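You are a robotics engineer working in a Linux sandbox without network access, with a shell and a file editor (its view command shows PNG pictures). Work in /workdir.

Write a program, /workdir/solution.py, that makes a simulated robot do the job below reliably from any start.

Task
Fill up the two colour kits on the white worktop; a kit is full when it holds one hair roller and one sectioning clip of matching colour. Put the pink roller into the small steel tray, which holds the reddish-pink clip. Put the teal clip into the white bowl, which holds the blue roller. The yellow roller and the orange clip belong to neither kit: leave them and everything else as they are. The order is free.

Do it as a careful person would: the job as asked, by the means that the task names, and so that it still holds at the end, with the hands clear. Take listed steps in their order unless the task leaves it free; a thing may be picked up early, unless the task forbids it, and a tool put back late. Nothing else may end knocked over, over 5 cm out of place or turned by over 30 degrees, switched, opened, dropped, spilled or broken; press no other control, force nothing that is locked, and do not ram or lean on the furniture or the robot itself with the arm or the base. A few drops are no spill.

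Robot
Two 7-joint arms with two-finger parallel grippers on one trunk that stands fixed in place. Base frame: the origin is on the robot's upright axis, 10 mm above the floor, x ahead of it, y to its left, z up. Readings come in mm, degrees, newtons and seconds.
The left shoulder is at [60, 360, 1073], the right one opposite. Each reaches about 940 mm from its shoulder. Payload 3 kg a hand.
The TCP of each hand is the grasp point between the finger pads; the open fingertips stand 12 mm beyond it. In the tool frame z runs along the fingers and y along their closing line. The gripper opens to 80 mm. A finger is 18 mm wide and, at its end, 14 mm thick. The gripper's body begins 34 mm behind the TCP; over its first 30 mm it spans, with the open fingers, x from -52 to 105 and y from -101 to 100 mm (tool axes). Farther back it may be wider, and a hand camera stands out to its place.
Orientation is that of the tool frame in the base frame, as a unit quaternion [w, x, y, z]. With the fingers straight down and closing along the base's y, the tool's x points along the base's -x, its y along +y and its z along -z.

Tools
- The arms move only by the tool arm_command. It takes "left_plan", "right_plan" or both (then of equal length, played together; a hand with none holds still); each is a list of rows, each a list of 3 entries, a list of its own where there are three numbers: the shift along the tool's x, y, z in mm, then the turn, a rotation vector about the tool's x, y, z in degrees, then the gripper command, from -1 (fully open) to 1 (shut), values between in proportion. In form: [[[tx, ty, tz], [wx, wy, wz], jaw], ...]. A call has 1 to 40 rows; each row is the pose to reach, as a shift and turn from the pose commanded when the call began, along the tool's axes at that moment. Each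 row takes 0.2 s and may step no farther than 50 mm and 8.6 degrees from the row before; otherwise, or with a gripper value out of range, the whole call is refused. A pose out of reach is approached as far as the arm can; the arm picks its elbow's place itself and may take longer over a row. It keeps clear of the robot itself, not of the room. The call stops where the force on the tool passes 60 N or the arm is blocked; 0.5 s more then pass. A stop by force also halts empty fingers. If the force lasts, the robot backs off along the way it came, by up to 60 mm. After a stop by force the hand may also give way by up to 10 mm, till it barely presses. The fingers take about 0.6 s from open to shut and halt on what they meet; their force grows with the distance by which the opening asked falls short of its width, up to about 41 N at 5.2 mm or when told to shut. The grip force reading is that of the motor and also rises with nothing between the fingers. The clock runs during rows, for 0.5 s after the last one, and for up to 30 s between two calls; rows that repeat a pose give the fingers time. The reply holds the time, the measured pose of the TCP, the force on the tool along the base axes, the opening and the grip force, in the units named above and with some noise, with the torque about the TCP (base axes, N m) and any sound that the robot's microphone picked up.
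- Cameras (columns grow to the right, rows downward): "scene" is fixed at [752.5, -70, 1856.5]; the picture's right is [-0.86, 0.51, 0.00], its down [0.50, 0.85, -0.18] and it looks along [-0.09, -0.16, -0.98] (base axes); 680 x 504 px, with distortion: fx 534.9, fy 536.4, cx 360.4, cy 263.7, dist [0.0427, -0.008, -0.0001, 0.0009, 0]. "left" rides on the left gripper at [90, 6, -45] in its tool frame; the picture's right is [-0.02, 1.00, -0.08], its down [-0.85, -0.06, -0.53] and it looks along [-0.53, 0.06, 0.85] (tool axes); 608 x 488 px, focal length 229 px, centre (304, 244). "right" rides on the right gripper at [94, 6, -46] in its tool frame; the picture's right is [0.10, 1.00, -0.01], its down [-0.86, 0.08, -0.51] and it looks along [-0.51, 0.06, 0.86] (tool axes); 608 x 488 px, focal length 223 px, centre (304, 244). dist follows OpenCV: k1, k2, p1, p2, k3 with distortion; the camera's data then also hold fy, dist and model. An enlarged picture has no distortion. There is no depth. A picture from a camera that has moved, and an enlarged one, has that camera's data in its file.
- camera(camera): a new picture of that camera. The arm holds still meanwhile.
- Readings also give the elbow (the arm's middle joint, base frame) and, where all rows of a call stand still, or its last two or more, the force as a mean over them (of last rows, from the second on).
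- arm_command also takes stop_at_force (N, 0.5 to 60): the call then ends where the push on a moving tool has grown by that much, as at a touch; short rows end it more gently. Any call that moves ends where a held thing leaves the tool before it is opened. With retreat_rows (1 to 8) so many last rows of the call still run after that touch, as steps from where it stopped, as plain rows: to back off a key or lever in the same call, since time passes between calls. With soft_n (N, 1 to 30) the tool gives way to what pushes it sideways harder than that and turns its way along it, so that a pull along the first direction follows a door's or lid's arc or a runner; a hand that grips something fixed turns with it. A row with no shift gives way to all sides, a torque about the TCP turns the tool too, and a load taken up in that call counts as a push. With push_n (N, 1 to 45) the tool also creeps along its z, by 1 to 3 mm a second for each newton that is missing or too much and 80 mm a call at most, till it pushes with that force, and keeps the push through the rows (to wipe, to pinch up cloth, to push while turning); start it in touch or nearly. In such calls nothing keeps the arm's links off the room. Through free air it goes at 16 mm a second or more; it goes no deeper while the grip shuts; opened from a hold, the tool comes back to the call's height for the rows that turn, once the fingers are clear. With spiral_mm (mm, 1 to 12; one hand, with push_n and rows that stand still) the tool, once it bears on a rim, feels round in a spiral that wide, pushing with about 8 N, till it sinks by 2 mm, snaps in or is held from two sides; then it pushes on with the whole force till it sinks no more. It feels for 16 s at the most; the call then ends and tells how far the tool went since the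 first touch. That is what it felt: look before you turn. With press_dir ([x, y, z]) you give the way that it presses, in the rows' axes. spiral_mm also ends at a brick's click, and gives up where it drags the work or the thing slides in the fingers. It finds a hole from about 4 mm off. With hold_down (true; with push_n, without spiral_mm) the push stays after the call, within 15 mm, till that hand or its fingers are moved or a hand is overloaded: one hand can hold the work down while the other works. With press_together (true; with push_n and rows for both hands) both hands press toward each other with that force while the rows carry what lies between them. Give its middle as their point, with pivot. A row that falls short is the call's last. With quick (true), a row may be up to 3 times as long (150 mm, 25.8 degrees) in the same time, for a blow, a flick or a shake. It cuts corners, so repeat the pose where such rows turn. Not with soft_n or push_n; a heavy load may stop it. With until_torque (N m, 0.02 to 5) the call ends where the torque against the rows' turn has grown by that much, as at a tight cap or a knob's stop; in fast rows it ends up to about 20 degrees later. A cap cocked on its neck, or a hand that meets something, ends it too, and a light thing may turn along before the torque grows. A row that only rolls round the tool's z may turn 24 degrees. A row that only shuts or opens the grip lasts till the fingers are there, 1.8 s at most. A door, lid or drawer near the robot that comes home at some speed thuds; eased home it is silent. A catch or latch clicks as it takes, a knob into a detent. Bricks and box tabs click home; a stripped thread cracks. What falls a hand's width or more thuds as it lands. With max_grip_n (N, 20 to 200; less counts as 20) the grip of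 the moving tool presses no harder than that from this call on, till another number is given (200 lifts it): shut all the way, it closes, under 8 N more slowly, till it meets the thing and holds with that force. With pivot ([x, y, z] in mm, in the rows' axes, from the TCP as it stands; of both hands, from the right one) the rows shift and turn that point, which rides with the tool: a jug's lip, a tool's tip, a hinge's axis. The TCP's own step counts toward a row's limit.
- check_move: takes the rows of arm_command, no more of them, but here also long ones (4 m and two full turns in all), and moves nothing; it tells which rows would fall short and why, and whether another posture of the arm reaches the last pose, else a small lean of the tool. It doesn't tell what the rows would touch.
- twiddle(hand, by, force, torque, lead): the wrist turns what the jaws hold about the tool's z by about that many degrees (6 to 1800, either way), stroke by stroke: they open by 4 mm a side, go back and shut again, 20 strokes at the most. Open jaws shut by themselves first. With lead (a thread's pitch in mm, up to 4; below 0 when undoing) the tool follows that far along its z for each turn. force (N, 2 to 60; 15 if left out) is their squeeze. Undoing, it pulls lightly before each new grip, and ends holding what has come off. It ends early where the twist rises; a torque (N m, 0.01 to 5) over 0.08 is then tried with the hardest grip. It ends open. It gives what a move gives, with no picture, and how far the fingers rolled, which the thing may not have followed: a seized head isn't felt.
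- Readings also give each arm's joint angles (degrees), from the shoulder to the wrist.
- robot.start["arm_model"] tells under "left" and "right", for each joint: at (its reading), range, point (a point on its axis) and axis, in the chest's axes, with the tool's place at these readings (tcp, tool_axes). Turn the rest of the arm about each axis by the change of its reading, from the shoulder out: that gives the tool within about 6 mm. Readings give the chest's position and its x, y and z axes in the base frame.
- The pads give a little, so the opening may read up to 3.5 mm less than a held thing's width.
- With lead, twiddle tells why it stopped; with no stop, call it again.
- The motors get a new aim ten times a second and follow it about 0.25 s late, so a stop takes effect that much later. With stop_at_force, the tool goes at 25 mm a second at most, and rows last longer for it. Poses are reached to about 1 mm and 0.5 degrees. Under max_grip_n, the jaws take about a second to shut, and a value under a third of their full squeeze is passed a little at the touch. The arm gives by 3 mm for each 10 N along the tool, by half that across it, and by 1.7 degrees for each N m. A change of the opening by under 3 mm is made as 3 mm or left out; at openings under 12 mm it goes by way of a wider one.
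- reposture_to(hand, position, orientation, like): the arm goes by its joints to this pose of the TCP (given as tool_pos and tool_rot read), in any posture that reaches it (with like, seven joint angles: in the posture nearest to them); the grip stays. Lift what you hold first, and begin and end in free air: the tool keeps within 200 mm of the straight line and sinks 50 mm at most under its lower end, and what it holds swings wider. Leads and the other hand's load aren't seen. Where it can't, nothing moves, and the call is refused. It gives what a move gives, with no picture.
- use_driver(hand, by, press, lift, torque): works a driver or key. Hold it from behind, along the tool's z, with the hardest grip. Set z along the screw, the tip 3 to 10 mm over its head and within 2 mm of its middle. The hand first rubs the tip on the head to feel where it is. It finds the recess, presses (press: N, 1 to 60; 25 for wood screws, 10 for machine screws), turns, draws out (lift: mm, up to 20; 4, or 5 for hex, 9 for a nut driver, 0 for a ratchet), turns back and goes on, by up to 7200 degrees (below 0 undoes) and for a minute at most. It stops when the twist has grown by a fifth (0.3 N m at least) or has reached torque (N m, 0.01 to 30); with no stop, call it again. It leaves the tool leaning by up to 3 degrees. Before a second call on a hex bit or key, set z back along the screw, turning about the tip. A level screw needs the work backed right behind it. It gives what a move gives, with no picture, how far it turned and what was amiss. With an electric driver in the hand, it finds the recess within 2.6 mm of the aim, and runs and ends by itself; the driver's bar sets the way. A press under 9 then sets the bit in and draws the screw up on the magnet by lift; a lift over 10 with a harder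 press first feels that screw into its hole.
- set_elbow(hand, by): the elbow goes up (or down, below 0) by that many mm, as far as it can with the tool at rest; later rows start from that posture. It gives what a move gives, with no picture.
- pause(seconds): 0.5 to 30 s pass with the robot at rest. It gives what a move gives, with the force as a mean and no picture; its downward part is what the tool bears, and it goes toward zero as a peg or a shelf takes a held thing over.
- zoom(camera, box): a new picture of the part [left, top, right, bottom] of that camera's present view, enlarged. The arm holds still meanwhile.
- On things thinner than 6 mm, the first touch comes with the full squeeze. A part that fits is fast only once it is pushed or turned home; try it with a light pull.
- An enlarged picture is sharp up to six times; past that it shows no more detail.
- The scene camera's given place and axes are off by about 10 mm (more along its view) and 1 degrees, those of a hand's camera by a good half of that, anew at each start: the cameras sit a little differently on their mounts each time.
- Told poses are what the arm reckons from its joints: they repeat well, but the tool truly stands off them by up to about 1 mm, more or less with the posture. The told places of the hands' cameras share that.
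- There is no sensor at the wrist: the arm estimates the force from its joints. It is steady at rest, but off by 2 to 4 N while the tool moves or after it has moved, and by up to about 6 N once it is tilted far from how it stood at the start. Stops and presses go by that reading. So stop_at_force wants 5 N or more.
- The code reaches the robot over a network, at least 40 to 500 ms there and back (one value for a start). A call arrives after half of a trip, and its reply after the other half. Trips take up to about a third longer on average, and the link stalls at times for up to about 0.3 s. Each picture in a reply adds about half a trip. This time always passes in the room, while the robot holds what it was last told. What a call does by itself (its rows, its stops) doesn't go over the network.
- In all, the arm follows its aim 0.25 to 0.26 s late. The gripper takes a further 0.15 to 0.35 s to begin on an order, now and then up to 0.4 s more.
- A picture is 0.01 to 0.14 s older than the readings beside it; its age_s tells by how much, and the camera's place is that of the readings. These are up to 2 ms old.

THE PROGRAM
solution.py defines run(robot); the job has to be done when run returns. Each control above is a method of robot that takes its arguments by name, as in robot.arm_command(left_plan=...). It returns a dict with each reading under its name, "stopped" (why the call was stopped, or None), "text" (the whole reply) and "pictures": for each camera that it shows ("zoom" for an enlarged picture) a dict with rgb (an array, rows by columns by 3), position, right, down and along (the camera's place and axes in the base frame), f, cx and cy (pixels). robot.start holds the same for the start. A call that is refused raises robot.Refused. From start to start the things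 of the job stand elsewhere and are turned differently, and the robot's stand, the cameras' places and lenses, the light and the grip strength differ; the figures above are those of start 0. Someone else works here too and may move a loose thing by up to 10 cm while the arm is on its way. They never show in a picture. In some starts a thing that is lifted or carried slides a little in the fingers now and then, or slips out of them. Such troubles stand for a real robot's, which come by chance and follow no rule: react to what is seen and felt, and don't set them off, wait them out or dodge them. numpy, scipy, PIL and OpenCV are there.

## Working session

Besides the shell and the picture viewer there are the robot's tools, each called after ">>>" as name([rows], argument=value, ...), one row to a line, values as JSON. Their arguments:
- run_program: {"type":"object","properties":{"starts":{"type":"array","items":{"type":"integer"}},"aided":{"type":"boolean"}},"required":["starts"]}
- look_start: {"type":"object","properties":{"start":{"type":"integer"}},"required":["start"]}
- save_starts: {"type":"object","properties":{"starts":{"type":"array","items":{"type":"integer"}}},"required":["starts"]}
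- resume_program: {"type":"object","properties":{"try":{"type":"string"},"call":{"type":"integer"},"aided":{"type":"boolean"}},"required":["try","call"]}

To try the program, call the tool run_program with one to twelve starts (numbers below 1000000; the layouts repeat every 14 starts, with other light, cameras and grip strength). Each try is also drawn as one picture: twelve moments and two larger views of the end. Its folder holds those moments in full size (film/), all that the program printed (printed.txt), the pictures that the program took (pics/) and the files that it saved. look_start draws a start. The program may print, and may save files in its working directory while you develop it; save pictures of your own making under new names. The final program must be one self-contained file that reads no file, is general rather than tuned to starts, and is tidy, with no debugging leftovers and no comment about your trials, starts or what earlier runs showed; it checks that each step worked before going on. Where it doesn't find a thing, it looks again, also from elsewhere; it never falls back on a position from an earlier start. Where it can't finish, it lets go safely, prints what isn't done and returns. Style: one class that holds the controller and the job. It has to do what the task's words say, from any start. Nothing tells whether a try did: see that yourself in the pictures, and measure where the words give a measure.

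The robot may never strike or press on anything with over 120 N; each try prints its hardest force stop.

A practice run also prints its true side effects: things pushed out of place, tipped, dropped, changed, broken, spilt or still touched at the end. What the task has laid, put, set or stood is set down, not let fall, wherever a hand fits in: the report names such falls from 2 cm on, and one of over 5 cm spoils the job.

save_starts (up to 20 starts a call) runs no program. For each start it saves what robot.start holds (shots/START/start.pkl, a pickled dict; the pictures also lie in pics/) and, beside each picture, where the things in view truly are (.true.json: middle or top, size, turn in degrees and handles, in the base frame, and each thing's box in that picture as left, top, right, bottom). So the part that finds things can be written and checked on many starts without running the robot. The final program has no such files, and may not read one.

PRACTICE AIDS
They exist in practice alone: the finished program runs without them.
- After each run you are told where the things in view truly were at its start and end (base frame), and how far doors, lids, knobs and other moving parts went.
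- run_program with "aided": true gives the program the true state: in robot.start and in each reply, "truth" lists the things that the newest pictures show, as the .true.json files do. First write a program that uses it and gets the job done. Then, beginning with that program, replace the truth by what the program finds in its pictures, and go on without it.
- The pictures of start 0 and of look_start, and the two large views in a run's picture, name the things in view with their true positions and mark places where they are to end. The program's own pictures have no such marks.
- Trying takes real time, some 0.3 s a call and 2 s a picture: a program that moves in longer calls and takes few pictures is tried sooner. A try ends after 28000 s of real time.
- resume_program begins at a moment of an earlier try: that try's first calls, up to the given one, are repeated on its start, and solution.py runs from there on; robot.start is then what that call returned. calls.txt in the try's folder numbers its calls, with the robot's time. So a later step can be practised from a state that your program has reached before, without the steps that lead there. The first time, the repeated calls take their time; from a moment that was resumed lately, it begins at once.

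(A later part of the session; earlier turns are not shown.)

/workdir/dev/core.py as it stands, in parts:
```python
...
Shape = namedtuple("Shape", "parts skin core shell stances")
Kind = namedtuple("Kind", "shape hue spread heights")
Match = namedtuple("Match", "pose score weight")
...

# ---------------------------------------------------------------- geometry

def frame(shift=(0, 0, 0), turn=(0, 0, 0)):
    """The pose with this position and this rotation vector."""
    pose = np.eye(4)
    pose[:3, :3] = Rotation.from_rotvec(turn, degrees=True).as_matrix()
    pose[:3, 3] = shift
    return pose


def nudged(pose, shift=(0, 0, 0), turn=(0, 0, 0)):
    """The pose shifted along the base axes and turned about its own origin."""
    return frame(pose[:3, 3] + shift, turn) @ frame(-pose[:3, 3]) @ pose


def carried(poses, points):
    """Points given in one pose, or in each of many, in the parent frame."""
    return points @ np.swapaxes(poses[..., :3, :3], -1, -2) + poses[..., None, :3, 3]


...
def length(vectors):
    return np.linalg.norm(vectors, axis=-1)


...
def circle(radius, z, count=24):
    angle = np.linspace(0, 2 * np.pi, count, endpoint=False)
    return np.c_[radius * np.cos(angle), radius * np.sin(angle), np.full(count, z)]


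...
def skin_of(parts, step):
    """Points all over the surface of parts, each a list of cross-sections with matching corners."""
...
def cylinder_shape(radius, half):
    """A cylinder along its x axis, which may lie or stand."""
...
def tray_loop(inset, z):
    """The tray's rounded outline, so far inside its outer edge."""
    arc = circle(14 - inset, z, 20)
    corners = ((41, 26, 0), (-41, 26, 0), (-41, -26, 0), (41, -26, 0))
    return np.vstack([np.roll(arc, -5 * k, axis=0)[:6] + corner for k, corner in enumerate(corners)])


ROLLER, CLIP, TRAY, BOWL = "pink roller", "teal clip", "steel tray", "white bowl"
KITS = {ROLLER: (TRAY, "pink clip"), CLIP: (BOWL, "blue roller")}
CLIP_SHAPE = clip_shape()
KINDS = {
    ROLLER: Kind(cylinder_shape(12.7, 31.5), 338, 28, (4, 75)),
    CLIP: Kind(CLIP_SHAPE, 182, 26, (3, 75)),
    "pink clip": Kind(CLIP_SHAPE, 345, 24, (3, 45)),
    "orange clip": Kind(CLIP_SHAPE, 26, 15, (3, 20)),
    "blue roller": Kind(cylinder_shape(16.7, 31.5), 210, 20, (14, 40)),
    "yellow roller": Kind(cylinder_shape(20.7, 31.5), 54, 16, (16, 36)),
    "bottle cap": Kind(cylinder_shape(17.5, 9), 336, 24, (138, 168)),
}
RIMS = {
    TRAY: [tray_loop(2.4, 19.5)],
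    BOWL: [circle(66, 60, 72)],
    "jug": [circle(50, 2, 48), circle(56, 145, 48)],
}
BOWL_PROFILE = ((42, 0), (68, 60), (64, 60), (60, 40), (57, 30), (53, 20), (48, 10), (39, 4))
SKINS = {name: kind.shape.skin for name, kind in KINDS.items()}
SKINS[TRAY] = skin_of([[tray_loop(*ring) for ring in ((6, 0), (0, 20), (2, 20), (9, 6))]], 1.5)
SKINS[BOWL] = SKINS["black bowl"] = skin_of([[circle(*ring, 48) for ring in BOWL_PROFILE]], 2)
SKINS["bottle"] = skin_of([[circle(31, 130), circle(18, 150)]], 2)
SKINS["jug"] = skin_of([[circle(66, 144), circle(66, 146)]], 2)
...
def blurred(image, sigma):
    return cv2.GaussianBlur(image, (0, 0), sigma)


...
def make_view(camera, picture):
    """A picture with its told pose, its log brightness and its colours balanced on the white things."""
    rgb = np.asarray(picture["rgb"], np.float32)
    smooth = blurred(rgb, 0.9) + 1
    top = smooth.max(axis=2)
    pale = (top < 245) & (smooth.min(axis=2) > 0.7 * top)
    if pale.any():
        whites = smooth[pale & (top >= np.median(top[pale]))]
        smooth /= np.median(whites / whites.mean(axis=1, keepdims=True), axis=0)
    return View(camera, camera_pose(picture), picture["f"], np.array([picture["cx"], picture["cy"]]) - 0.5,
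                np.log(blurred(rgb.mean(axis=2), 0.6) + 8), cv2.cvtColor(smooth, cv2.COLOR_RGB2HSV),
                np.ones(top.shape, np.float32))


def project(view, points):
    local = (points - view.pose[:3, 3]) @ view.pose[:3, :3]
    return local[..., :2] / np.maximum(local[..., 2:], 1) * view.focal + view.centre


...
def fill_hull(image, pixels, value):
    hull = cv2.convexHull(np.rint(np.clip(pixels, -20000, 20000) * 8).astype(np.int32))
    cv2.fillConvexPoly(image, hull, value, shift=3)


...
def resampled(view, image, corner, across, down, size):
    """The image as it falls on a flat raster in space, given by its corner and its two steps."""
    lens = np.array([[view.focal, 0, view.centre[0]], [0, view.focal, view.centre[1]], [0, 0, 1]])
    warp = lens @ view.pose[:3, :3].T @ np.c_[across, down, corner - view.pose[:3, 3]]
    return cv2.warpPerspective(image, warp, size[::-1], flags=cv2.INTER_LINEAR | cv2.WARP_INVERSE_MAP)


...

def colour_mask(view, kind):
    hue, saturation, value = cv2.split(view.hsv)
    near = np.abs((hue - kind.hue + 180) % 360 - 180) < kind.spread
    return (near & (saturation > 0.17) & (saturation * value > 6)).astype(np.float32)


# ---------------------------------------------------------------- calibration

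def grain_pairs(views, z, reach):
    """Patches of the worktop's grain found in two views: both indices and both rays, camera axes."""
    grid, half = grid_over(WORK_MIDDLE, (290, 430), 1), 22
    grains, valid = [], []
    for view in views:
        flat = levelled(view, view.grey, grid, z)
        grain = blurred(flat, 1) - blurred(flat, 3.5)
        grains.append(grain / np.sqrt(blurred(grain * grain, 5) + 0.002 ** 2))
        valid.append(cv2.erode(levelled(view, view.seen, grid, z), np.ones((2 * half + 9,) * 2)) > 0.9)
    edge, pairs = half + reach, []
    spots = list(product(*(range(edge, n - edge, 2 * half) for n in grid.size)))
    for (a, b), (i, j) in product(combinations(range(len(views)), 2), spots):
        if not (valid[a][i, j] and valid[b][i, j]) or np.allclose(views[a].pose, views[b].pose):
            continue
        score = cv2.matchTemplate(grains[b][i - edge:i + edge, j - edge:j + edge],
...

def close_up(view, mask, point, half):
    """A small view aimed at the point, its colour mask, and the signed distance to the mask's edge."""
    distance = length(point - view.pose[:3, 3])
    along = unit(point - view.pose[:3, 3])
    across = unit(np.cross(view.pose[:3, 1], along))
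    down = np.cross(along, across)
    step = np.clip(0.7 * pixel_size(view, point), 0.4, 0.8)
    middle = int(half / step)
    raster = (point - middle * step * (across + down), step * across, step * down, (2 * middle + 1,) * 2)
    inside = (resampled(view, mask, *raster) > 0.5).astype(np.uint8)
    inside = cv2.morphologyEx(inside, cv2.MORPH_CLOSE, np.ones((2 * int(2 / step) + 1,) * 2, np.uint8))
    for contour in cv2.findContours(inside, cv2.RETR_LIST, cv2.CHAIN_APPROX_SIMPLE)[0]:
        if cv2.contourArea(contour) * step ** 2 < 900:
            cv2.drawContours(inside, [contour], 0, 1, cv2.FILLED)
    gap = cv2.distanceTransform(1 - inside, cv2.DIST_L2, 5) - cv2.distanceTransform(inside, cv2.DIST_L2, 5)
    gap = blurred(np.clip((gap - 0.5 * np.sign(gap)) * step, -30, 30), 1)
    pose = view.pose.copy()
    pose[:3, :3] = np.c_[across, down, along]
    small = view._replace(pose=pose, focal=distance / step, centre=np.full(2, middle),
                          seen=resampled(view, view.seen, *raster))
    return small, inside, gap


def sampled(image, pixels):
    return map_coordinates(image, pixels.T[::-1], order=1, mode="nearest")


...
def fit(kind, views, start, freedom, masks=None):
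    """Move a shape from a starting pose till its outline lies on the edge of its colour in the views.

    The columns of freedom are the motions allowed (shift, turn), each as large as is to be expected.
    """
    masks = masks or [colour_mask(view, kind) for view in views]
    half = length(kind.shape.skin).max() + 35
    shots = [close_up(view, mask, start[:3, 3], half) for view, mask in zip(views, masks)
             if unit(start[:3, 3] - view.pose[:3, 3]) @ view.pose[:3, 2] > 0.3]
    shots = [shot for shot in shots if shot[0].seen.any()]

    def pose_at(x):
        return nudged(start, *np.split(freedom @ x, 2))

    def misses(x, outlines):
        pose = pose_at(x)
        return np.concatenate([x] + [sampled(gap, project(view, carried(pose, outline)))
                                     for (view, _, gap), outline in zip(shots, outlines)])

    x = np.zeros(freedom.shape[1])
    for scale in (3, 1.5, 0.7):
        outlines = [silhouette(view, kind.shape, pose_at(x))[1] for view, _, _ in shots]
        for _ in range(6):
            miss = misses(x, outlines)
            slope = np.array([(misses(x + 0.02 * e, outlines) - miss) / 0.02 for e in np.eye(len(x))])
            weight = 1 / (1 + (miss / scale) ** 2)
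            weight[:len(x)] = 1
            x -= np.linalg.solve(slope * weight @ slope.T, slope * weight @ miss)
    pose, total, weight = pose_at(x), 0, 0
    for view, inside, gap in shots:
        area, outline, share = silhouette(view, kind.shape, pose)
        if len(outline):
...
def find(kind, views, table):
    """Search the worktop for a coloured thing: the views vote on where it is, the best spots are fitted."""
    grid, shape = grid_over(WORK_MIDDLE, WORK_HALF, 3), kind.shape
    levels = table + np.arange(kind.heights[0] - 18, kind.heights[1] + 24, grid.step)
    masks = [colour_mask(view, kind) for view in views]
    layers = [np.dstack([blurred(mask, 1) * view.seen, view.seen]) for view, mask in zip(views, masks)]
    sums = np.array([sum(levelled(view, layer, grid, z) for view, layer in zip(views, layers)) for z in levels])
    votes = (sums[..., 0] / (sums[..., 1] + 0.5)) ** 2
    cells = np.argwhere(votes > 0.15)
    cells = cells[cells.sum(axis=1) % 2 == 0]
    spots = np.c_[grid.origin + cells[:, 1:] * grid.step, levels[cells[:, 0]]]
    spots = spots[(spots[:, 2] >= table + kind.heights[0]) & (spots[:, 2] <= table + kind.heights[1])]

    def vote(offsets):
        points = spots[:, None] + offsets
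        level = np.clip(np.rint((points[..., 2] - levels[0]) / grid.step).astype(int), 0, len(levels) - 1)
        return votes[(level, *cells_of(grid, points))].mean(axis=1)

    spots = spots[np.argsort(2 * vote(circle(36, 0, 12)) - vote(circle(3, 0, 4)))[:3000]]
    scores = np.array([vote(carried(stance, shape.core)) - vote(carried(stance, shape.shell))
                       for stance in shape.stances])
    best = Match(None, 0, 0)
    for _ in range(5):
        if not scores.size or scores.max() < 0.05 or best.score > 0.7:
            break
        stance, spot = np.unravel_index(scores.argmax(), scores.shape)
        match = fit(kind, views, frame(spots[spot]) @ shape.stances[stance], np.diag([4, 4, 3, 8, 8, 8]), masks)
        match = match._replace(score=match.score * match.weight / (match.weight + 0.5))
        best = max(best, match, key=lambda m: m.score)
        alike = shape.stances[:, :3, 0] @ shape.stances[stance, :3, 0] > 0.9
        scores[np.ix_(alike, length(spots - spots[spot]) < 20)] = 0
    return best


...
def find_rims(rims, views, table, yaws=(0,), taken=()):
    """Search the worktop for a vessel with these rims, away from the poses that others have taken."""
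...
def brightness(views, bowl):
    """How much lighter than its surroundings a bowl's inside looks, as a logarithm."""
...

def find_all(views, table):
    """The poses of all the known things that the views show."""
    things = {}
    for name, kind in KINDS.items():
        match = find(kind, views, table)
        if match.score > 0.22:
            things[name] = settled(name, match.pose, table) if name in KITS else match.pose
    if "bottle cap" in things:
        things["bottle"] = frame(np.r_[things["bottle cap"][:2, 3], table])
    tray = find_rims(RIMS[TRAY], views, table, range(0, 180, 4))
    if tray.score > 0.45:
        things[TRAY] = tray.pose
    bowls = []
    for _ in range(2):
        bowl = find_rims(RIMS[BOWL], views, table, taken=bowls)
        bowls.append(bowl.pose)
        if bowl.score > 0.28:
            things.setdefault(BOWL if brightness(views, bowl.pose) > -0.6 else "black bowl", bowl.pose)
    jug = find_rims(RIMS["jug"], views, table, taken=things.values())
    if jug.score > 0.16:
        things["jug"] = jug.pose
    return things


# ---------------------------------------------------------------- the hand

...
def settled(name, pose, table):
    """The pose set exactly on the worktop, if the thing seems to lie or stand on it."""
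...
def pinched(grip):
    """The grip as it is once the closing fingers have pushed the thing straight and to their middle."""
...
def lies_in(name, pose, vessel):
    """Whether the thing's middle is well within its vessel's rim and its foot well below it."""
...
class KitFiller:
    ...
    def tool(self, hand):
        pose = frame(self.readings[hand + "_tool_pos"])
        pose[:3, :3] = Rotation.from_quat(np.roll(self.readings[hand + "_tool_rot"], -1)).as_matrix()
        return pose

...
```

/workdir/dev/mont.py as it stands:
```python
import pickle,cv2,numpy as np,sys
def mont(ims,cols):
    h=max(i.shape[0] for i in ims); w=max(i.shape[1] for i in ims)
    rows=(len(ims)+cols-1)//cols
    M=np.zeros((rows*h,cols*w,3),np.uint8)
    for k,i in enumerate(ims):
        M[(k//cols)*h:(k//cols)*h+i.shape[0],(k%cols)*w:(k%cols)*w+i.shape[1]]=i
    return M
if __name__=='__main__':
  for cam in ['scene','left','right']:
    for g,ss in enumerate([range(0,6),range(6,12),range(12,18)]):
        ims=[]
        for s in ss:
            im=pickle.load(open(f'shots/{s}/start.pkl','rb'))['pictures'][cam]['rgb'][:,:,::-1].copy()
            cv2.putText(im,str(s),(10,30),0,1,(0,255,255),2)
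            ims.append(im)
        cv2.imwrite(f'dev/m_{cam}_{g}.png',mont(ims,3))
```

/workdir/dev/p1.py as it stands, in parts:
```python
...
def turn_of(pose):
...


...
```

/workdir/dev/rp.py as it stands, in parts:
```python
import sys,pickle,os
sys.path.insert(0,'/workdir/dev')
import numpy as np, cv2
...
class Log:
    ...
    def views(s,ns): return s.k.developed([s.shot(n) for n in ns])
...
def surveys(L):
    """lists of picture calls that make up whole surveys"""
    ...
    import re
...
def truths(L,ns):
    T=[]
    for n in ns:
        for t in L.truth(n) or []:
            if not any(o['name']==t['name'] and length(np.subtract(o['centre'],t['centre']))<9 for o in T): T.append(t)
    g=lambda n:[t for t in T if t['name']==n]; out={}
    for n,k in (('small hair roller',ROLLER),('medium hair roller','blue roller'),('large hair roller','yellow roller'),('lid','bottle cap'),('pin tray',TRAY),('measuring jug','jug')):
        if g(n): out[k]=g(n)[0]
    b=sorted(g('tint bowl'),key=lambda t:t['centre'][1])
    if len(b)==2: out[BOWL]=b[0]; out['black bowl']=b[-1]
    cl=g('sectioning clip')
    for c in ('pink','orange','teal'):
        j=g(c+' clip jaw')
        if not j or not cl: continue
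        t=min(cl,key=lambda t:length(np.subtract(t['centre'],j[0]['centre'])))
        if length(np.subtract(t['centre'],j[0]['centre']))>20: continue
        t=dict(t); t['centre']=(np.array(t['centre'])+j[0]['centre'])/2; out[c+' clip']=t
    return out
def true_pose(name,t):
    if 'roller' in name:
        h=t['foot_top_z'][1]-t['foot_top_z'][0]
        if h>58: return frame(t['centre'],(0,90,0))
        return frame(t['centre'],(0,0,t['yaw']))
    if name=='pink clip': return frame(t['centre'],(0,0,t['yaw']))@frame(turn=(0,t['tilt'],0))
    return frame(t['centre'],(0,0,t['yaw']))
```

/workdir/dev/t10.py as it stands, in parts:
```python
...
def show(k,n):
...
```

```bash
cd /workdir && cp dev/core.py dev/core_v1.py && python3 - <<'E'
import re
s=open('dev/core.py').read()
def rep(a,b):
    global s
    assert s.count(a)==1,(s.count(a),a)
    s=s.replace(a,b)
rep('''    if pale.any():
        whites = smooth[pale & (top >= np.median(top[pale]))]
        smooth /= np.median(whites / whites.mean(axis=1, keepdims=True), axis=0)
''','''    whites = smooth[pale & (top >= np.median(top[pale]))] if pale.any() else np.full((1, 3), 255.0)
    smooth /= np.median(whites / whites.mean(axis=1, keepdims=True), axis=0) * np.median(whites)
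''')
rep('''def colour_mask(view, kind):
    hue, saturation, value = cv2.split(view.hsv)
    near = np.abs((hue - kind.hue + 180) % 360 - 180) < kind.spread
    return (near & (saturation > 0.17) & (saturation * value > 6)).astype(np.float32)
''','''def colour_mask(view, kind):
    """How strongly each pixel shows the thing's colour."""
    hue, saturation, value = cv2.split(view.hsv)
    near = np.abs((hue - kind.hue + 180) % 360 - 180) < kind.spread
    return saturation * value * (near & (saturation > P["sat"]))


def unobstructed(views, things):
    """The views without what the outer walls of these vessels, or these other things, may hide."""
    clear = []
    for view in views:
        seen = view.seen.copy()
        for name, pose in things.items():
            cover = np.zeros(seen.shape, np.uint8)
            for part in KINDS[name].shape.parts if name in KINDS else [WALLS[name]]:
                fill_hull(cover, project(view, carried(pose, np.vstack(part))), 1)
            if name in WALLS:
                fill_hull(cover, project(view, carried(pose, RIMS[name][0])), 0)
            seen *= 1 - cv2.dilate(cover, np.ones((5, 5), np.uint8))
        clear.append(view._replace(seen=seen))
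    return clear
''')
rep('''SKINS[TRAY] = skin_of([[tray_loop(*ring) for ring in ((6, 0), (0, 20), (2, 20), (9, 6))]], 1.5)
SKINS[BOWL] = SKINS["black bowl"] = skin_of([[circle(*ring, 48) for ring in BOWL_PROFILE]], 2)
''','''SKINS[TRAY] = skin_of([WALLS[TRAY]], 1.5)
SKINS[BOWL] = SKINS["black bowl"] = skin_of([WALLS[BOWL]], 2)
''')
rep('''SKINS = {name: kind''','''WALLS = {TRAY: [tray_loop(*ring) for ring in ((6, 0), (0, 20), (2, 20), (9, 6))],
         BOWL: [circle(*ring, 48) for ring in BOWL_PROFILE]}
P = dict(sat=0.15, rel=0.35, fat=0.6)
SKINS = {name: kind''')
rep('''    inside = (resampled(view, mask, *raster) > 0.5).astype(np.uint8)
''','''    colour = resampled(view, mask, *raster)
    strongest = cv2.dilate(blurred(colour, 1.5 / step), np.ones((int(36 / step),) * 2, np.uint8))
    inside = (colour > np.maximum(P["rel"] * strongest, 0.025)).astype(np.uint8)
''')
rep('''        return nudged(start, *np.split(freedom @ x, 2))''','''        return nudged(start, *np.split(freedom @ x[1:], 2))''')
rep('''[sampled(gap, project(view, carried(pose, outline)))
''','''[sampled(gap, project(view, carried(pose, outline))) + P["fat"] * x[0]
''')
rep('x = np.zeros(freedom.shape[1])','x = np.zeros(1 + freedom.shape[1])')
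rep('''np.dstack([blurred(mask, 1) * view.seen, view.seen])''','''np.dstack([blurred(np.minimum(mask / 0.12, 1), 1) * view.seen, view.seen])''')
open('dev/core.py','w').write(s)
E
cat > dev/e1.py <<'E'
"""fit accuracy from near the truth"""
import sys,glob; sys.path.insert(0,'/workdir/dev')
from rp import *
rng=np.random.default_rng(0)
cases=[]
for d,k in (('007_start1',2),('007_start2',1),('007_start3',4),('007_start7',1),('008_start11',1),('008_start12',2),('008_start13',1),('007_start6',0),('008_start10',0),('007_start7',0),('008_start9',0)):
    L=Log(d); ns=surveys(L)[k]; T=truths(L,ns); V=L.views(ns)
    V=unobstructed(V,{k:L.things[k] for k in (TRAY,BOWL)})
    inn=length(np.subtract(T[ROLLER]['centre'],T[TRAY]['centre']))<40
    for name,other in ((ROLLER,'pink clip'),('pink clip',ROLLER),(CLIP,'blue roller'),('blue roller',None)):
        if name not in T or T[name]['centre'][2]>L.table+70: continue
        W=unobstructed(V,{other:true_pose(other,T[other])}) if other else V
        Pt=true_pose(name,T[name]); st=nudged(Pt,rng.normal(0,2,3),rng.normal(0,3,3))
        for i,cfg in enumerate(eval(sys.argv[1])):
            core.P.update(cfg)
            m=fit(KINDS[name],W,st,np.diag([4,4,3,8,8,8]))
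            cases.append((i,name+(' in' if inn and 'pink' in name else ''),*(m.pose[:3,3]-Pt[:3,3]),np.degrees(np.arccos(min(1,abs(m.pose[:3,0]@Pt[:3,0])))),m.score,m.weight))
np.set_printoptions(precision=2)
for nm in sorted({c[1] for c in cases}):
    for i,cfg in enumerate(eval(sys.argv[1])):
        a=np.array([c[2:] for c in cases if c[:2]==(i,nm)])
        print('%-15s'%nm,cfg,len(a),'xy %.1f z %.1f±%.1f ang %.1f score %.2f min %.2f w %.1f'%(length(a[:,:2]).mean(),a[:,2].mean(),a[:,2].std(),a[:,3].mean(),a[:,4].mean(),a[:,4].min(),a[:,5].min()))
E
time python3 dev/e1.py "[dict(sat=.17,rel=0.1,fat=1e-3),dict(sat=.15,rel=.35,fat=1e-3),dict(sat=.15,rel=.35,fat=.1),dict(sat=.12,rel=.45,fat=.1),dict(sat=.1,rel=.35,fat=.1)]"
```

```text
blue roller     {'sat': 0.17, 'rel': 0.1, 'fat': 0.001} 11 xy 0.9 z 1.7±0.7 ang 0.8 score 0.94 min 0.89 w 9.2
blue roller     {'sat': 0.15, 'rel': 0.35, 'fat': 0.001} 11 xy 0.8 z 1.2±0.5 ang 0.6 score 0.78 min 0.71 w 9.1
blue roller     {'sat': 0.15, 'rel': 0.35, 'fat': 0.1} 11 xy 0.8 z 1.7±0.5 ang 0.5 score 0.78 min 0.72 w 9.2
blue roller     {'sat': 0.12, 'rel': 0.45, 'fat': 0.1} 11 xy 0.9 z 1.8±0.4 ang 0.8 score 0.60 min 0.46 w 9.2
blue roller     {'sat': 0.1, 'rel': 0.35, 'fat': 0.1} 11 xy 0.8 z 2.1±0.5 ang 0.5 score 0.80 min 0.73 w 9.3
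pink clip       {'sat': 0.17, 'rel': 0.1, 'fat': 0.001} 4 xy 1.3 z 1.8±0.6 ang 1.8 score 0.49 min 0.45 w 9.3
pink clip       {'sat': 0.15, 'rel': 0.35, 'fat': 0.001} 4 xy 0.8 z 2.9±0.8 ang 2.5 score 0.77 min 0.76 w 9.6
pink clip       {'sat': 0.15, 'rel': 0.35, 'fat': 0.1} 4 xy 0.8 z 2.7±0.8 ang 2.5 score 0.78 min 0.76 w 9.4
pink clip       {'sat': 0.12, 'rel': 0.45, 'fat': 0.1} 4 xy 0.5 z 2.7±0.7 ang 2.8 score 0.71 min 0.66 w 9.4
pink clip       {'sat': 0.1, 'rel': 0.35, 'fat': 0.1} 4 xy 0.8 z 2.8±0.8 ang 2.4 score 0.79 min 0.77 w 9.4
pink clip in    {'sat': 0.17, 'rel': 0.1, 'fat': 0.001} 7 xy 3.3 z -0.4±2.0 ang 4.5 score 0.42 min 0.26 w 6.6
pink clip in    {'sat': 0.15, 'rel': 0.35, 'fat': 0.001} 7 xy 1.1 z 2.6±0.7 ang 1.9 score 0.78 min 0.73 w 7.1
pink clip in    {'sat': 0.15, 'rel': 0.35, 'fat': 0.1} 7 xy 1.1 z 2.5±0.7 ang 2.1 score 0.78 min 0.73 w 7.1
pink clip in    {'sat': 0.12, 'rel': 0.45, 'fat': 0.1} 7 xy 1.0 z 2.6±0.8 ang 2.4 score 0.77 min 0.73 w 6.8
pink clip in    {'sat': 0.1, 'rel': 0.35, 'fat': 0.1} 7 xy 1.1 z 2.6±0.7 ang 1.9 score 0.79 min 0.75 w 7.1
pink roller     {'sat': 0.17, 'rel': 0.1, 'fat': 0.001} 4 xy 0.6 z 0.4±0.5 ang 1.8 score 0.87 min 0.84 w 9.3
pink roller     {'sat': 0.15, 'rel': 0.35, 'fat': 0.001} 4 xy 0.7 z 0.6±0.3 ang 1.2 score 0.87 min 0.84 w 9.3
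pink roller     {'sat': 0.15, 'rel': 0.35, 'fat': 0.1} 4 xy 0.8 z 0.6±0.3 ang 0.9 score 0.88 min 0.85 w 9.3
pink roller     {'sat': 0.12, 'rel': 0.45, 'fat': 0.1} 4 xy 0.9 z 1.0±0.6 ang 0.8 score 0.81 min 0.68 w 9.3
pink roller     {'sat': 0.1, 'rel': 0.35, 'fat': 0.1} 4 xy 0.8 z 0.8±0.5 ang 0.9 score 0.87 min 0.83 w 9.3
pink roller in  {'sat': 0.17, 'rel': 0.1, 'fat': 0.001} 7 xy 3.0 z 0.6±2.3 ang 4.2 score 0.39 min 0.26 w 4.2
pink roller in  {'sat': 0.15, 'rel': 0.35, 'fat': 0.001} 7 xy 1.2 z 2.1±1.8 ang 3.0 score 0.75 min 0.62 w 4.5
pink roller in  {'sat': 0.15, 'rel': 0.35, 'fat': 0.1} 7 xy 1.1 z 1.9±1.8 ang 2.8 score 0.76 min 0.68 w 4.5
pink roller in  {'sat': 0.12, 'rel': 0.45, 'fat': 0.1} 7 xy 1.0 z 3.0±1.4 ang 3.1 score 0.73 min 0.61 w 4.6
pink roller in  {'sat': 0.1, 'rel': 0.35, 'fat': 0.1} 7 xy 1.1 z 2.2±1.7 ang 2.7 score 0.76 min 0.65 w 4.6
teal clip       {'sat': 0.17, 'rel': 0.1, 'fat': 0.001} 11 xy 1.0 z 1.2±0.4 ang 0.8 score 0.72 min 0.58 w 10.5
teal clip       {'sat': 0.15, 'rel': 0.35, 'fat': 0.001} 11 xy 1.1 z 1.1±0.5 ang 1.2 score 0.63 min 0.51 w 10.5
teal clip       {'sat': 0.15, 'rel': 0.35, 'fat': 0.1} 11 xy 1.1 z 1.5±0.6 ang 0.8 score 0.62 min 0.52 w 10.5
teal clip       {'sat': 0.12, 'rel': 0.45, 'fat': 0.1} 11 xy 1.1 z 1.8±0.7 ang 0.9 score 0.58 min 0.47 w 10.5
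teal clip       {'sat': 0.1, 'rel': 0.35, 'fat': 0.1} 11 xy 1.1 z 1.7±0.6 ang 0.8 score 0.70 min 0.56 w 10.5
real	0m38.661s
user	0m37.770s
sys	0m1.067s
```

```bash
cd /workdir && cat > dev/e2.py <<'E'
"""in-hand fits"""
import sys,glob; sys.path.insert(0,'/workdir/dev')
from rp import *
cases=[]; CF=eval(sys.argv[1])
for d in sorted(glob.glob('/workdir/runs/00[678]*')):
    L=Log(d); grip=None
    for n,(c,kw,r) in enumerate(L.calls,1):
        if c=='arm_command':
            h='left' if 'left_plan' in kw else 'right'; rows=kw[h+'_plan']
            if rows[0][2]==1 and grip is None and r[h+'_gripper_width']>5:
                name=ROLLER if r[h+'_gripper_width']>20 else CLIP; hand=h
                T=truths(L,[n-1]); L.k.readings=r
                if name not in T: T=truths(L,[n-3])
                grip=pinched(np.linalg.inv(true_pose(name,T[name]))@L.k.tool(h))
            elif grip is not None and h==hand and (rows[0][2]<1 or r[h+'_gripper_width']<5 or r['stopped']): grip=None
        elif grip is not None and c=='camera' and kw['camera']==hand and L.calls[n-2][0]=='zoom' and L.calls[n-4][0]=='arm_command':
            V=L.views([n,n-1,n-2]); T=truths(L,[n]); tool=L.k.tool(hand)
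            if name not in T: continue
            mate=KITS[name][1]; V=unobstructed(V,{mate:L.things[mate]})
            st=tool@np.linalg.inv(grip); t=T[name]; hh=t['foot_top_z'][1]-t['foot_top_z'][0]
            o=[d[-7:],n,name[:4],'dead',tool[:3,:3].T@(st[:3,3]-t['centre'])]
            for i,cfg in enumerate(CF):
                core.P.update(cfg)
                m=fit(KINDS[name],V,st,np.kron(np.eye(2), tool[:3, :3]) * cfg['f'])
                e=tool[:3,:3].T@(m.pose[:3,3]-t['centre']); a=(tool[:3,:3].T@turn_of(m.pose@np.linalg.inv(st)))[1]
                cases.append((i,name,*e,a,m.score)); o+=['|',e,'%.0f %.2f'%(a,m.score)]
            if len(sys.argv)>2: print(*o)
np.set_printoptions(precision=2)
for nm in KITS:
    for i,cfg in enumerate(CF):
        a=np.array([c[2:] for c in cases if c[:2]==(i,nm)])
        print(nm,cfg,len(a),a.mean(0),a.std(0),a[:,4].min().round(2))
E
time python3 dev/e2.py "[dict(sat=s,rel=r,fat=fat,f=f) for s,r,fat,f in ((.15,.3,1e-3,(4,.3,4,1,8,2)),(.15,.3,.5,(4,.3,4,1,8,2)),(.12,.15,1e-3,(4,.3,4,1,8,2)),(.12,.15,.5,(4,.3,4,1,8,2)),(.12,.15,.5,(1,.3,1,.5,1,1)),(.15,.3,.5,(1,.3,1,.5,1,1)))]"
```

```text
pink roller {'sat': 0.15, 'rel': 0.3, 'fat': 0.001, 'f': (4, 0.3, 4, 1, 8, 2)} 26 [-0.01 -0.02  0.07  1.01  0.93] [0.99 0.36 1.07 2.93 0.08] 0.7
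pink roller {'sat': 0.15, 'rel': 0.3, 'fat': 0.5, 'f': (4, 0.3, 4, 1, 8, 2)} 26 [-0.02  0.03 -0.25  0.67  0.95] [1.02 0.39 0.85 2.6  0.08] 0.7
pink roller {'sat': 0.12, 'rel': 0.15, 'fat': 0.001, 'f': (4, 0.3, 4, 1, 8, 2)} 26 [ 0.09 -0.07  0.34  1.28  0.88] [1.01 0.39 1.41 3.24 0.1 ] 0.68
pink roller {'sat': 0.12, 'rel': 0.15, 'fat': 0.5, 'f': (4, 0.3, 4, 1, 8, 2)} 26 [ 0.02  0.02 -0.2   0.64  0.93] [1.03 0.38 0.92 2.66 0.12] 0.45
pink roller {'sat': 0.12, 'rel': 0.15, 'fat': 0.5, 'f': (1, 0.3, 1, 0.5, 1, 1)} 26 [-0.01  0.02 -0.39  0.32  0.93] [0.74 0.39 0.85 1.35 0.11] 0.61
pink roller {'sat': 0.15, 'rel': 0.3, 'fat': 0.5, 'f': (1, 0.3, 1, 0.5, 1, 1)} 26 [-0.07  0.05 -0.41  0.25  0.93] [0.77 0.39 0.86 1.31 0.1 ] 0.64
teal clip {'sat': 0.15, 'rel': 0.3, 'fat': 0.001, 'f': (4, 0.3, 4, 1, 8, 2)} 27 [-0.13  0.26  0.11  0.6   0.75] [0.98 0.93 1.2  2.42 0.1 ] 0.38
teal clip {'sat': 0.15, 'rel': 0.3, 'fat': 0.5, 'f': (4, 0.3, 4, 1, 8, 2)} 27 [0.2  0.28 0.01 0.54 0.74] [1.06 0.94 1.3  2.25 0.1 ] 0.36
teal clip {'sat': 0.12, 'rel': 0.15, 'fat': 0.001, 'f': (4, 0.3, 4, 1, 8, 2)} 27 [0.08 0.25 0.09 0.57 0.84] [0.89 0.93 1.24 2.03 0.09] 0.48
teal clip {'sat': 0.12, 'rel': 0.15, 'fat': 0.5, 'f': (4, 0.3, 4, 1, 8, 2)} 27 [0.22 0.26 0.05 0.5  0.84] [1.07 0.94 1.19 1.9  0.09] 0.46
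teal clip {'sat': 0.12, 'rel': 0.15, 'fat': 0.5, 'f': (1, 0.3, 1, 0.5, 1, 1)} 27 [ 0.    0.29 -0.16  0.33  0.84] [1.14 0.97 0.74 1.39 0.1 ] 0.47
teal clip {'sat': 0.15, 'rel': 0.3, 'fat': 0.5, 'f': (1, 0.3, 1, 0.5, 1, 1)} 27 [ 0.    0.3  -0.17  0.32  0.74] [1.15 0.96 0.77 1.4  0.1 ] 0.36
real	0m22.979s
user	0m23.662s
sys	0m0.863s
```

```bash
cd /workdir && python3 dev/e2.py "[dict(sat=s,rel=r,fat=fat,f=f) for s,r,fat,f in ((.13,.25,1e-3,(4,.3,4,1,8,2)),(.13,.25,1e-3,(1.5,.3,1.5,.5,1.5,1)))]" v | cut -c1-120
```

```text
_start0 42 pink dead [-0.1  0.3 -0.3] | [ 0.5  0.1 -1.2] 3 0.92 | [ 0.5  0.1 -1.2] 3 0.95
_start0 46 pink dead [ 0.3 -0.4  0.2] | [-1.3 -0.4 -1. ] 1 0.96 | [-1.1 -0.3 -0.5] -0 0.95
_start0 69 teal dead [-0.2  0.7 -0.7] | [-0.   0.8 -1.5] -0 0.86 | [-0.   0.8 -1.5] 0 0.86
_start0 73 teal dead [-2.4  0.9 -0.5] | [ 0.   1.1 -1.1] 2 0.90 | [-0.1  1.1 -1.1] 2 0.89
_start1 85 pink dead [ 0.4 -0.1 -0.3] | [-0.8 -0.2  0. ] 4 0.99 | [-0.5 -0.2 -0.1] 3 1.00
_start1 89 pink dead [-0.1 -0.2  0.2] | [-1.6 -0.1  1.6] -1 0.98 | [-1.3 -0.1  1.3] -1 0.98
_start1 146 teal dead [-0.2 -0.5  0. ] | [ 0.2 -0.6 -0.3] -0 0.73 | [ 0.2 -0.6 -0.2] -0 0.72
_start1 150 teal dead [ 3.7 -0.  -0.8] | [-0.2 -0.1 -0.3] 0 0.85 | [-0.1 -0.2 -0.4] 0 0.85
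_start2 42 pink dead [-0.5 -0.  -0.3] | [-0.1  0.  -1.1] 3 0.98 | [ 0.1  0.1 -1. ] 3 1.00
_start2 46 pink dead [-0.4  0.4  0. ] | [0.5 0.5 1.7] -3 0.72 | [-0.2  0.7  0.6] -0 0.73
_start2 103 teal dead [-0.3  0.7 -0.1] | [-0.   0.9 -2.2] -2 0.68 | [-0.1  0.9 -1.9] -1 0.67
_start2 107 teal dead [0.1 1.2 0.2] | [ 0.2  1.4 -1.5] 0 0.83 | [ 0.2  1.5 -1.4] 0 0.82
_start2 140 teal dead [-0.9  0.5  1.3] | [-0.4  0.7 -1. ] -0 0.82 | [-0.6  0.7 -0.9] -0 0.82
_start3 42 pink dead [ 0.3 -0.1  0. ] | [ 0.7 -0.3  0.1] -3 0.80 | [ 0.6 -0.2  0.2] -2 0.82
_start3 46 pink dead [-0.1 -0.3  0.5] | [-0.3 -0.3  1.1] 2 0.81 | [-0.3 -0.4  1.1] 0 0.83
_start3 96 teal dead [-0.2 -0.6  0.6] | [ 0.6 -0.6  1. ] -1 0.91 | [ 0.6 -0.6  1. ] -1 0.91
_start3 100 teal dead [ 0.1 -0.9  0.2] | [ 0.9 -1.2  1.7] -1 0.89 | [ 0.8 -1.2  1.5] -1 0.90
_start3 204 teal dead [-4.9 -2.1 -2.9] | [ 0.  -1.4 -0.2] 4 0.81 | [-0.2 -1.3 -0.4] 3 0.83
_start3 208 teal dead [-6.6 -0.8 -3.4] | [-1.3 -0.9  2.3] 0 0.88 | [-3.3 -0.9  1.1] -0 0.82
_start4 42 pink dead [-0.4 -0.4  0.1] | [-0.3 -0.3  0.6] 3 0.89 | [-0.2 -0.4  0.6] 3 0.91
_start4 46 pink dead [-1.2 -0.  -0.7] | [ 0.4 -0.  -0.2] -1 0.98 | [ 0.3 -0.  -0.1] -1 0.97
_start4 69 teal dead [-0.4  0.7  0.1] | [-1.2  0.6  0.4] -0 0.80 | [-1.1  0.6  0.3] -0 0.80
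_start4 73 teal dead [-0.5  1.2  0.3] | [-1.9  1.2  0.6] -0 0.70 | [-1.6  1.2  0.6] -0 0.69
_start5 42 pink dead [-0.6 -0.4  0.3] | [ 0.1 -0.6  0. ] 1 0.99 | [ 0.1 -0.6  0.1] 1 0.99
_start5 46 pink dead [-0.   0.2 -0.3] | [0.1 0.1 0.4] 1 0.99 | [0.2 0.1 0.3] 0 0.99
_start5 69 teal dead [-0.1 -0.6 -0.4] | [ 0.4 -0.9  0.4] -1 0.83 | [ 0.3 -0.9  0.5] -1 0.83
_start5 73 teal dead [ 0.1 -0.8  0.1] | [-0.7 -0.9 -0. ] -0 0.88 | [-0.6 -0.9 -0.2] -0 0.87
_start6 42 teal dead [ 0.1  0.4 -0.3] | [ 0.2  0.7 -0.2] 0 0.82 | [ 0.2  0.7 -0.2] 0 0.82
_start6 46 teal dead [-2.6  0.4 -0.1] | [ 0.1  0.7 -0.5] 1 0.83 | [-0.   0.7 -0.6] 1 0.83
_start7 42 pink dead [-0.3  0.1 -0.2] | [ 1.5  0.2 -1.8] 1 0.90 | [ 1.5  0.2 -1.7] 1 0.91
_start7 46 pink dead [-0.4 -0.1 -2.2] | [ 0.3 -0.3 -1.3] -3 0.95 | [ 0.1 -0.4 -1.4] -2 0.95
start10 42 pink dead [ 0.5  0.1 -0.9] | [ 2.3  0.4 -1.8] -1 0.97 | [ 2.2  0.3 -1.7] -1 0.97
start10 46 pink dead [ 0.3 -1.  -2.2] | [ 1.1 -0.8 -0.9] -3 0.95 | [ 1.  -0.8 -1. ] -2 0.93
start10 69 teal dead [ 0.9 -0.  -0.5] | [-0.7  0.1  0.4] -1 0.44 | [-0.5  0.1  0.2] -1 0.45
start10 73 teal dead [ 0.8  1.3 -0. ] | [ 0.1  1.3 -0.8] -2 0.73 | [ 0.2  1.4 -0.8] -2 0.71
start11 42 pink dead [ 0.2  0.8 -0. ] | [0.3 0.6 0.8] 1 0.96 | [0.3 0.5 0.7] 1 0.95
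start11 46 pink dead [-0.  -0.1 -0.4] | [ 0.3 -0.3  0.4] 3 0.82 | [ 0.1 -0.4  0.5] 2 0.82
start12 87 pink dead [-0.5 -0.1 -0.1] | [-1.5  0.1  0.3] 4 0.99 | [-1.3  0.   0.2] 4 1.00
start12 91 pink dead [-2.1  0.4 -5.9] | [-1.   0.4  1.2] 8 0.99 | [-0.5  0.5  1. ] 6 0.98
start12 141 teal dead [ 0.  -1.  -0.2] | [ 1.2 -1.1 -1.1] -0 0.89 | [ 1.1 -1.  -1.1] -0 0.89
start12 145 teal dead [ 2.5 -0.9 -0.3] | [ 0.7 -1.  -1.4] 0 0.69 | [ 1.5 -1.1 -1.5] 1 0.71
start13 42 pink dead [ 0.7 -0.2  0.4] | [0.4 0.  2.5] 5 0.71 | [-0.4  0.2  2.2] 2 0.80
start13 46 pink dead [ 0.9  0.7 -0.3] | [0.5 0.5 1.2] 4 0.89 | [0.4 0.6 0.6] 2 0.86
start13 105 teal dead [0.4 0.4 0.3] | [1.1 0.3 0.2] 1 0.86 | [0.9 0.4 0.2] 1 0.87
start13 109 teal dead [-2.1  1.3  1.1] | [ 0.7  1.4 -0. ] 2 0.85 | [0.5 1.4 0. ] 1 0.84
_start8 42 pink dead [-0.6 -0.5 -0.1] | [-0.7 -0.  -0.4] 3 0.99 | [-0.6 -0.2 -0.4] 2 0.99
_start8 46 pink dead [-0.7  0.6 -0.2] | [1.1 0.6 0.5] -2 0.98 | [1.  0.6 0.5] -2 0.98
_start8 69 teal dead [0.4 0.9 0.2] | [-0.2  0.9  0.4] -0 0.83 | [-0.1  0.9  0.4] -0 0.83
_start8 73 teal dead [-1.9  1.2 -5.4] | [-0.5  1.3  0.7] 7 0.79 | [-0.6  1.4  0.5] 6 0.78
_start9 42 pink dead [ 0.  -0.   0.3] | [-0.5 -0.1  0.7] 4 0.99 | [-0.4 -0.1  0.5] 3 0.99
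_start9 46 pink dead [-1.1 -0.6 -0.2] | [-2.  -0.6  2.6] -3 0.97 | [-1.4 -0.6  1.8] -2 0.96
_start9 69 teal dead [ 0.1  1.7 -0.5] | [-1.   1.4  0.6] 0 0.75 | [-0.9  1.3  0.5] 0 0.75
_start9 73 teal dead [-0.4  1.5  0.2] | [-1.1  1.1  0.1] -0 0.81 | [-1.1  1.1  0.2] -0 0.81
pink roller {'sat': 0.13, 'rel': 0.25, 'fat': 0.001, 'f': (4, 0.3, 4, 1, 8, 2)} 26 [-0.01 -0.04  0.24  1.18  0.93] [0.98
pink roller {'sat': 0.13, 'rel': 0.25, 'fat': 0.001, 'f': (1.5, 0.3, 1.5, 0.5, 1.5, 1)} 26 [ 0.01 -0.02  0.11  0.89  0.9
teal clip {'sat': 0.13, 'rel': 0.25, 'fat': 0.001, 'f': (4, 0.3, 4, 1, 8, 2)} 27 [-0.1   0.26 -0.12  0.31  0.8 ] [0.75 0
teal clip {'sat': 0.13, 'rel': 0.25, 'fat': 0.001, 'f': (1.5, 0.3, 1.5, 0.5, 1.5, 1)} 27 [-0.16  0.28 -0.18  0.3   0.8 ]
```

```bash
cd /workdir && cat > dev/ed.py <<'E'
class Ed:
    def __init__(s,p='/workdir/dev/core.py'): s.p=p; s.s=open(p).read()
    def rep(s,a,b):
        assert s.s.count(a)==1,(s.s.count(a),a)
        s.s=s.s.replace(a,b)
    def between(s,a,b,new):
        i=s.s.index(a); j=s.s.index(b,i) if b else len(s.s)
        s.s=s.s[:i]+new+s.s[j:]
    def save(s): open(s.p,'w').write(s.s)
E
python3 - <<'E'
import sys; sys.path.insert(0,'/workdir/dev')
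from ed import Ed
e=Ed()
e.rep('freedom @ x[1:]','freedom @ x')
e.rep(' + P["fat"] * x[0]','')
e.rep('np.zeros(1 + freedom.shape[1])','np.zeros(freedom.shape[1])')
e.rep('P = dict(sat=0.15, rel=0.35, fat=0.6)\n','')
e.rep('P["sat"]','0.13')
e.rep('"shape hue spread heights"','"shape hue spread faintest heights"')
e.between('KINDS = {','RIMS = {','''KINDS = {
    "pink clip": Kind(CLIP_SHAPE, 345, 24, 0.3, (3, 45)),
    "orange clip": Kind(CLIP_SHAPE, 26, 15, 0.2, (3, 20)),
    "blue roller": Kind(cylinder_shape(16.7, 31.5), 210, 20, 0.15, (14, 40)),
    "yellow roller": Kind(cylinder_shape(20.7, 31.5), 54, 16, 0.2, (16, 36)),
    "bottle cap": Kind(cylinder_shape(17.5, 9), 336, 24, 0.2, (138, 168)),
    ROLLER: Kind(cylinder_shape(12.7, 31.5), 338, 28, 0.3, (4, 75)),
    CLIP: Kind(CLIP_SHAPE, 182, 26, 0.15, (3, 75)),
}
''')
e.rep('def close_up(view, mask, point, half):','def close_up(view, mask, point, kind):')
e.rep('middle = int(half / step)','middle = int((length(kind.shape.skin).max() + 35) / step)')
e.rep('P["rel"] * strongest','kind.faintest * strongest')
e.rep('''    half = length(kind.shape.skin).max() + 35
''','')
e.rep('start[:3, 3], half) for view','start[:3, 3], kind) for view')
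e.rep('''        scores[np.ix_(alike, length(spots - spots[spot]) < 20)] = 0
''','''        distances = length(spots - spots[spot])
        scores[np.ix_(alike, distances < 20)] = 0
        scores[:, distances < 60] *= 0.8
''')
e.rep('''    for _ in range(5):
        if not scores.size''','''    for _ in range(6):
        if not scores.size''')
e.between('def find_all(','# ------------------------------------------------------------','''def find_all(views, table):
    """The poses of all the known things that the views show."""
    things, bowls = {}, []
    tray = find_rims(RIMS[TRAY], views, table, range(0, 180, 4))
    if tray.score > 0.42:
        things[TRAY] = tray.pose
    for _ in range(2):
        bowl = find_rims(RIMS[BOWL], views, table, taken=bowls)
        bowls.append(bowl.pose)
        if bowl.score > 0.28:
            things.setdefault(BOWL if brightness(views, bowl.pose) > -0.6 else "black bowl", bowl.pose)
    clear = unobstructed(views, things, WALLS)
    for name, kind in KINDS.items():
        match = find(kind, unobstructed(clear, things, KITS[name][1:]) if name in KITS else clear, table)
        if match.score > 0.25:
            things[name] = settled(name, match.pose, table) if name in KITS else match.pose
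    if "bottle cap" in things:
        things["bottle"] = frame(np.r_[things["bottle cap"][:2, 3], table])
    jug = find_rims(RIMS["jug"], views, table, taken=things.values())
    if jug.score > 0.16:
        things["jug"] = jug.pose
    return things


''')
e.between('def unobstructed(','# ------------------------------------------------------------','''def unobstructed(views, things, names):
    """The views without the places where the named things show; of a vessel, only its outer wall."""
    clear = []
    for view in views:
        seen = view.seen.copy()
        for name in things.keys() & names:
            cover = np.zeros(seen.shape, np.uint8)
            for part in [WALLS[name]] if name in WALLS else KINDS[name].shape.parts:
                fill_hull(cover, project(view, carried(things[name], np.vstack(part))), 1)
            if name in WALLS:
                fill_hull(cover, project(view, carried(things[name], RIMS[name][0])), 0)
            seen *= 1 - cv2.dilate(cover, np.ones((5, 5), np.uint8))
        clear.append(view._replace(seen=seen))
    return clear


''')
e.save()
E
cat > dev/e3.py <<'E'
"""find_all on logged surveys"""
import sys,glob,time; sys.path.insert(0,'/workdir/dev')
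from rp import *
cv2.setNumThreads(1)
f=core.find; SC={}
def g(kind,views,table):
    m=f(kind,views,table); SC[next(n for n,k in KINDS.items() if k is kind)]=(m,views); return m
core.find=g
for a in sys.argv[1:]:
    d,k=a.split(':'); L=Log(d); ns=surveys(L)[int(k)]; T=truths(L,ns); t=time.time(); th=find_all(L.views(ns),L.table); t=time.time()-t
    o=[]
    for name in (ROLLER,CLIP,'pink clip','blue roller'):
        m=SC[name][0]
        s='%s %.2f w%.0f'%(name[:6],m.score,m.weight)
        if name in T and name in th:
            Pt=true_pose(name,T[name]); c=th[name][:3,0]@Pt[:3,0]
            s+=' %s %.0f'%(np.round(th[name][:3,3]-Pt[:3,3]).astype(int),np.degrees(np.arccos(min(1,abs(c) if 'roller' in name else c))))
            if name in KITS: s+=' fp%.2f'%f(KINDS[name],unobstructed(SC[name][1],th,[name]),L.table).score+(' IN' if lies_in(name,th[name],th[KITS[name][0]]) else '')
        o.append(s)
    print(a[4:],' | '.join(o),[n for n in SKINS if n not in th],'%.0fs'%t,flush=True)
E
export OMP_NUM_THREADS=1 OPENBLAS_NUM_THREADS=1
python3 dev/e3.py 007_start6:0 007_start1:2 007_start2:2 007_start3:1 007_start3:2 007_start3:3 007_start3:4 007_start4:0 > /tmp/o1 &
python3 dev/e3.py 007_start7:1 008_start11:1 008_start12:2 008_start13:1 008_start10:0 008_start9:0 008_start8:0 007_start5:0 > /tmp/o2; wait; cat /tmp/o1 /tmp/o2
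```

```text
start6:0 pink r 0.81 w11 [ 1 -1 -1] 0 fp0.01 | teal c 0.85 w15 [-1  0 -1] 0 fp0.00 | pink c 0.72 w12 [0 0 2] 2 | blue r 0.89 w12 [ 1 -1  1] 1 [] 9s
start1:2 pink r 0.43 w5 [1 2 2] 4 fp0.02 IN | teal c 0.74 w14 [ 0 -1  0] 0 fp0.00 | pink c 0.51 w12 [-1  0  2] 2 | blue r 0.88 w9 [1 0 3] 0 [] 9s
start2:2 pink r 0.71 w5 [0 0 4] 1 fp0.00 IN | teal c 0.03 w4 | pink c 0.58 w13 [0 1 2] 1 | blue r 0.76 w11 [1 0 3] 2 ['teal clip'] 8s
start3:1 pink r 0.58 w6 [0 1 3] 1 fp0.17 IN | teal c 0.74 w15 [-2 -1  0] 0 fp0.00 | pink c 0.50 w13 [-1  0  1] 1 | blue r 0.89 w10 [0 0 2] 0 [] 9s
start3:2 pink r 0.53 w6 [0 1 3] 4 fp0.16 IN | teal c 0.07 w6 | pink c 0.31 w12 [-1  0  8] 11 | blue r 0.90 w10 [0 0 1] 0 ['teal clip'] 11s
start3:3 pink r 0.55 w4 [1 1 4] 1 fp0.31 IN | teal c 0.31 w10 [ 108 -168 -255] 104 fp0.00 | pink c 0.40 w12 [ 0  0 -4] 6 | blue r 0.89 w9 [ 1 -1  2] 0 [] 9s
start3:4 pink r 0.50 w6 [ 0  1 -1] 3 fp0.20 IN | teal c 0.71 w13 [-2  1  0] 1 fp0.00 | pink c 0.43 w13 [-1 -1  1] 2 | blue r 0.87 w10 [0 0 1] 1 [] 10s
start4:0 pink r 0.88 w14 [0 0 0] 0 fp0.16 | teal c 0.84 w10 [1 0 0] 0 fp0.00 | pink c 0.77 w12 [-1  0  3] 2 | blue r 0.91 w10 [ 1 -1  3] 1 [] 8s
start7:1 pink r 0.62 w5 [-1  1  5] 1 fp0.03 IN | teal c 0.77 w15 [-1 -1  0] 0 fp0.00 | pink c 0.51 w12 [-1  0  2] 1 | blue r 0.89 w10 [ 0 -1  2] 1 [] 10s
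start11:1 pink r 0.70 w5 [ 0 -1  7] 3 fp0.02 IN | teal c 0.59 w11 [ 0 -1  0] 0 fp0.00 | pink c 0.57 w11 [ 0 -2  1] 1 | blue r 0.90 w11 [ 1 -1  2] 0 [] 10s
start12:2 pink r 0.63 w7 [-2  1  5] 4 fp0.11 IN | teal c 0.83 w11 [-1  0  0] 0 fp0.00 | pink c 0.37 w10 [-1 -1  5] 4 | blue r 0.91 w10 [0 0 2] 0 [] 9s
start13:1 pink r 0.71 w4 [0 0 2] 1 fp0.00 IN | teal c 0.81 w15 [0 1 0] 0 fp0.16 | pink c 0.57 w12 [-1  0  2] 1 | blue r 0.91 w11 [ 0 -1  2] 1 [] 10s
start10:0 pink r 0.85 w9 [ 0 -1 -1] 1 fp0.20 | teal c 0.72 w11 [ 1 -1  0] 0 fp0.00 | pink c 0.69 w9 [-1  0  3] 3 | blue r 0.90 w9 [ 0 -1  3] 1 [] 9s
start9:0 pink r 0.82 w14 [ 0 -1  0] 0 fp0.24 | teal c 0.75 w15 [1 0 0] 0 fp0.00 | pink c 0.74 w13 [-1  1  3] 3 | blue r 0.92 w11 [1 0 1] 1 [] 8s
start8:0 pink r 0.85 w14 [0 0 0] 0 fp0.00 | teal c 0.80 w14 [0 1 0] 0 fp0.00 | pink c 0.76 w13 [-2  1  3] 3 | blue r 0.88 w11 [0 0 2] 1 [] 9s
start5:0 pink r 0.85 w12 [ 0 -1 -1] 0 fp0.00 | teal c 0.85 w15 [ 0 -1 -1] 0 fp0.00 | pink c 0.75 w12 [-1  0  2] 2 | blue r 0.88 w12 [ 2 -1  2] 0 [] 8s
```

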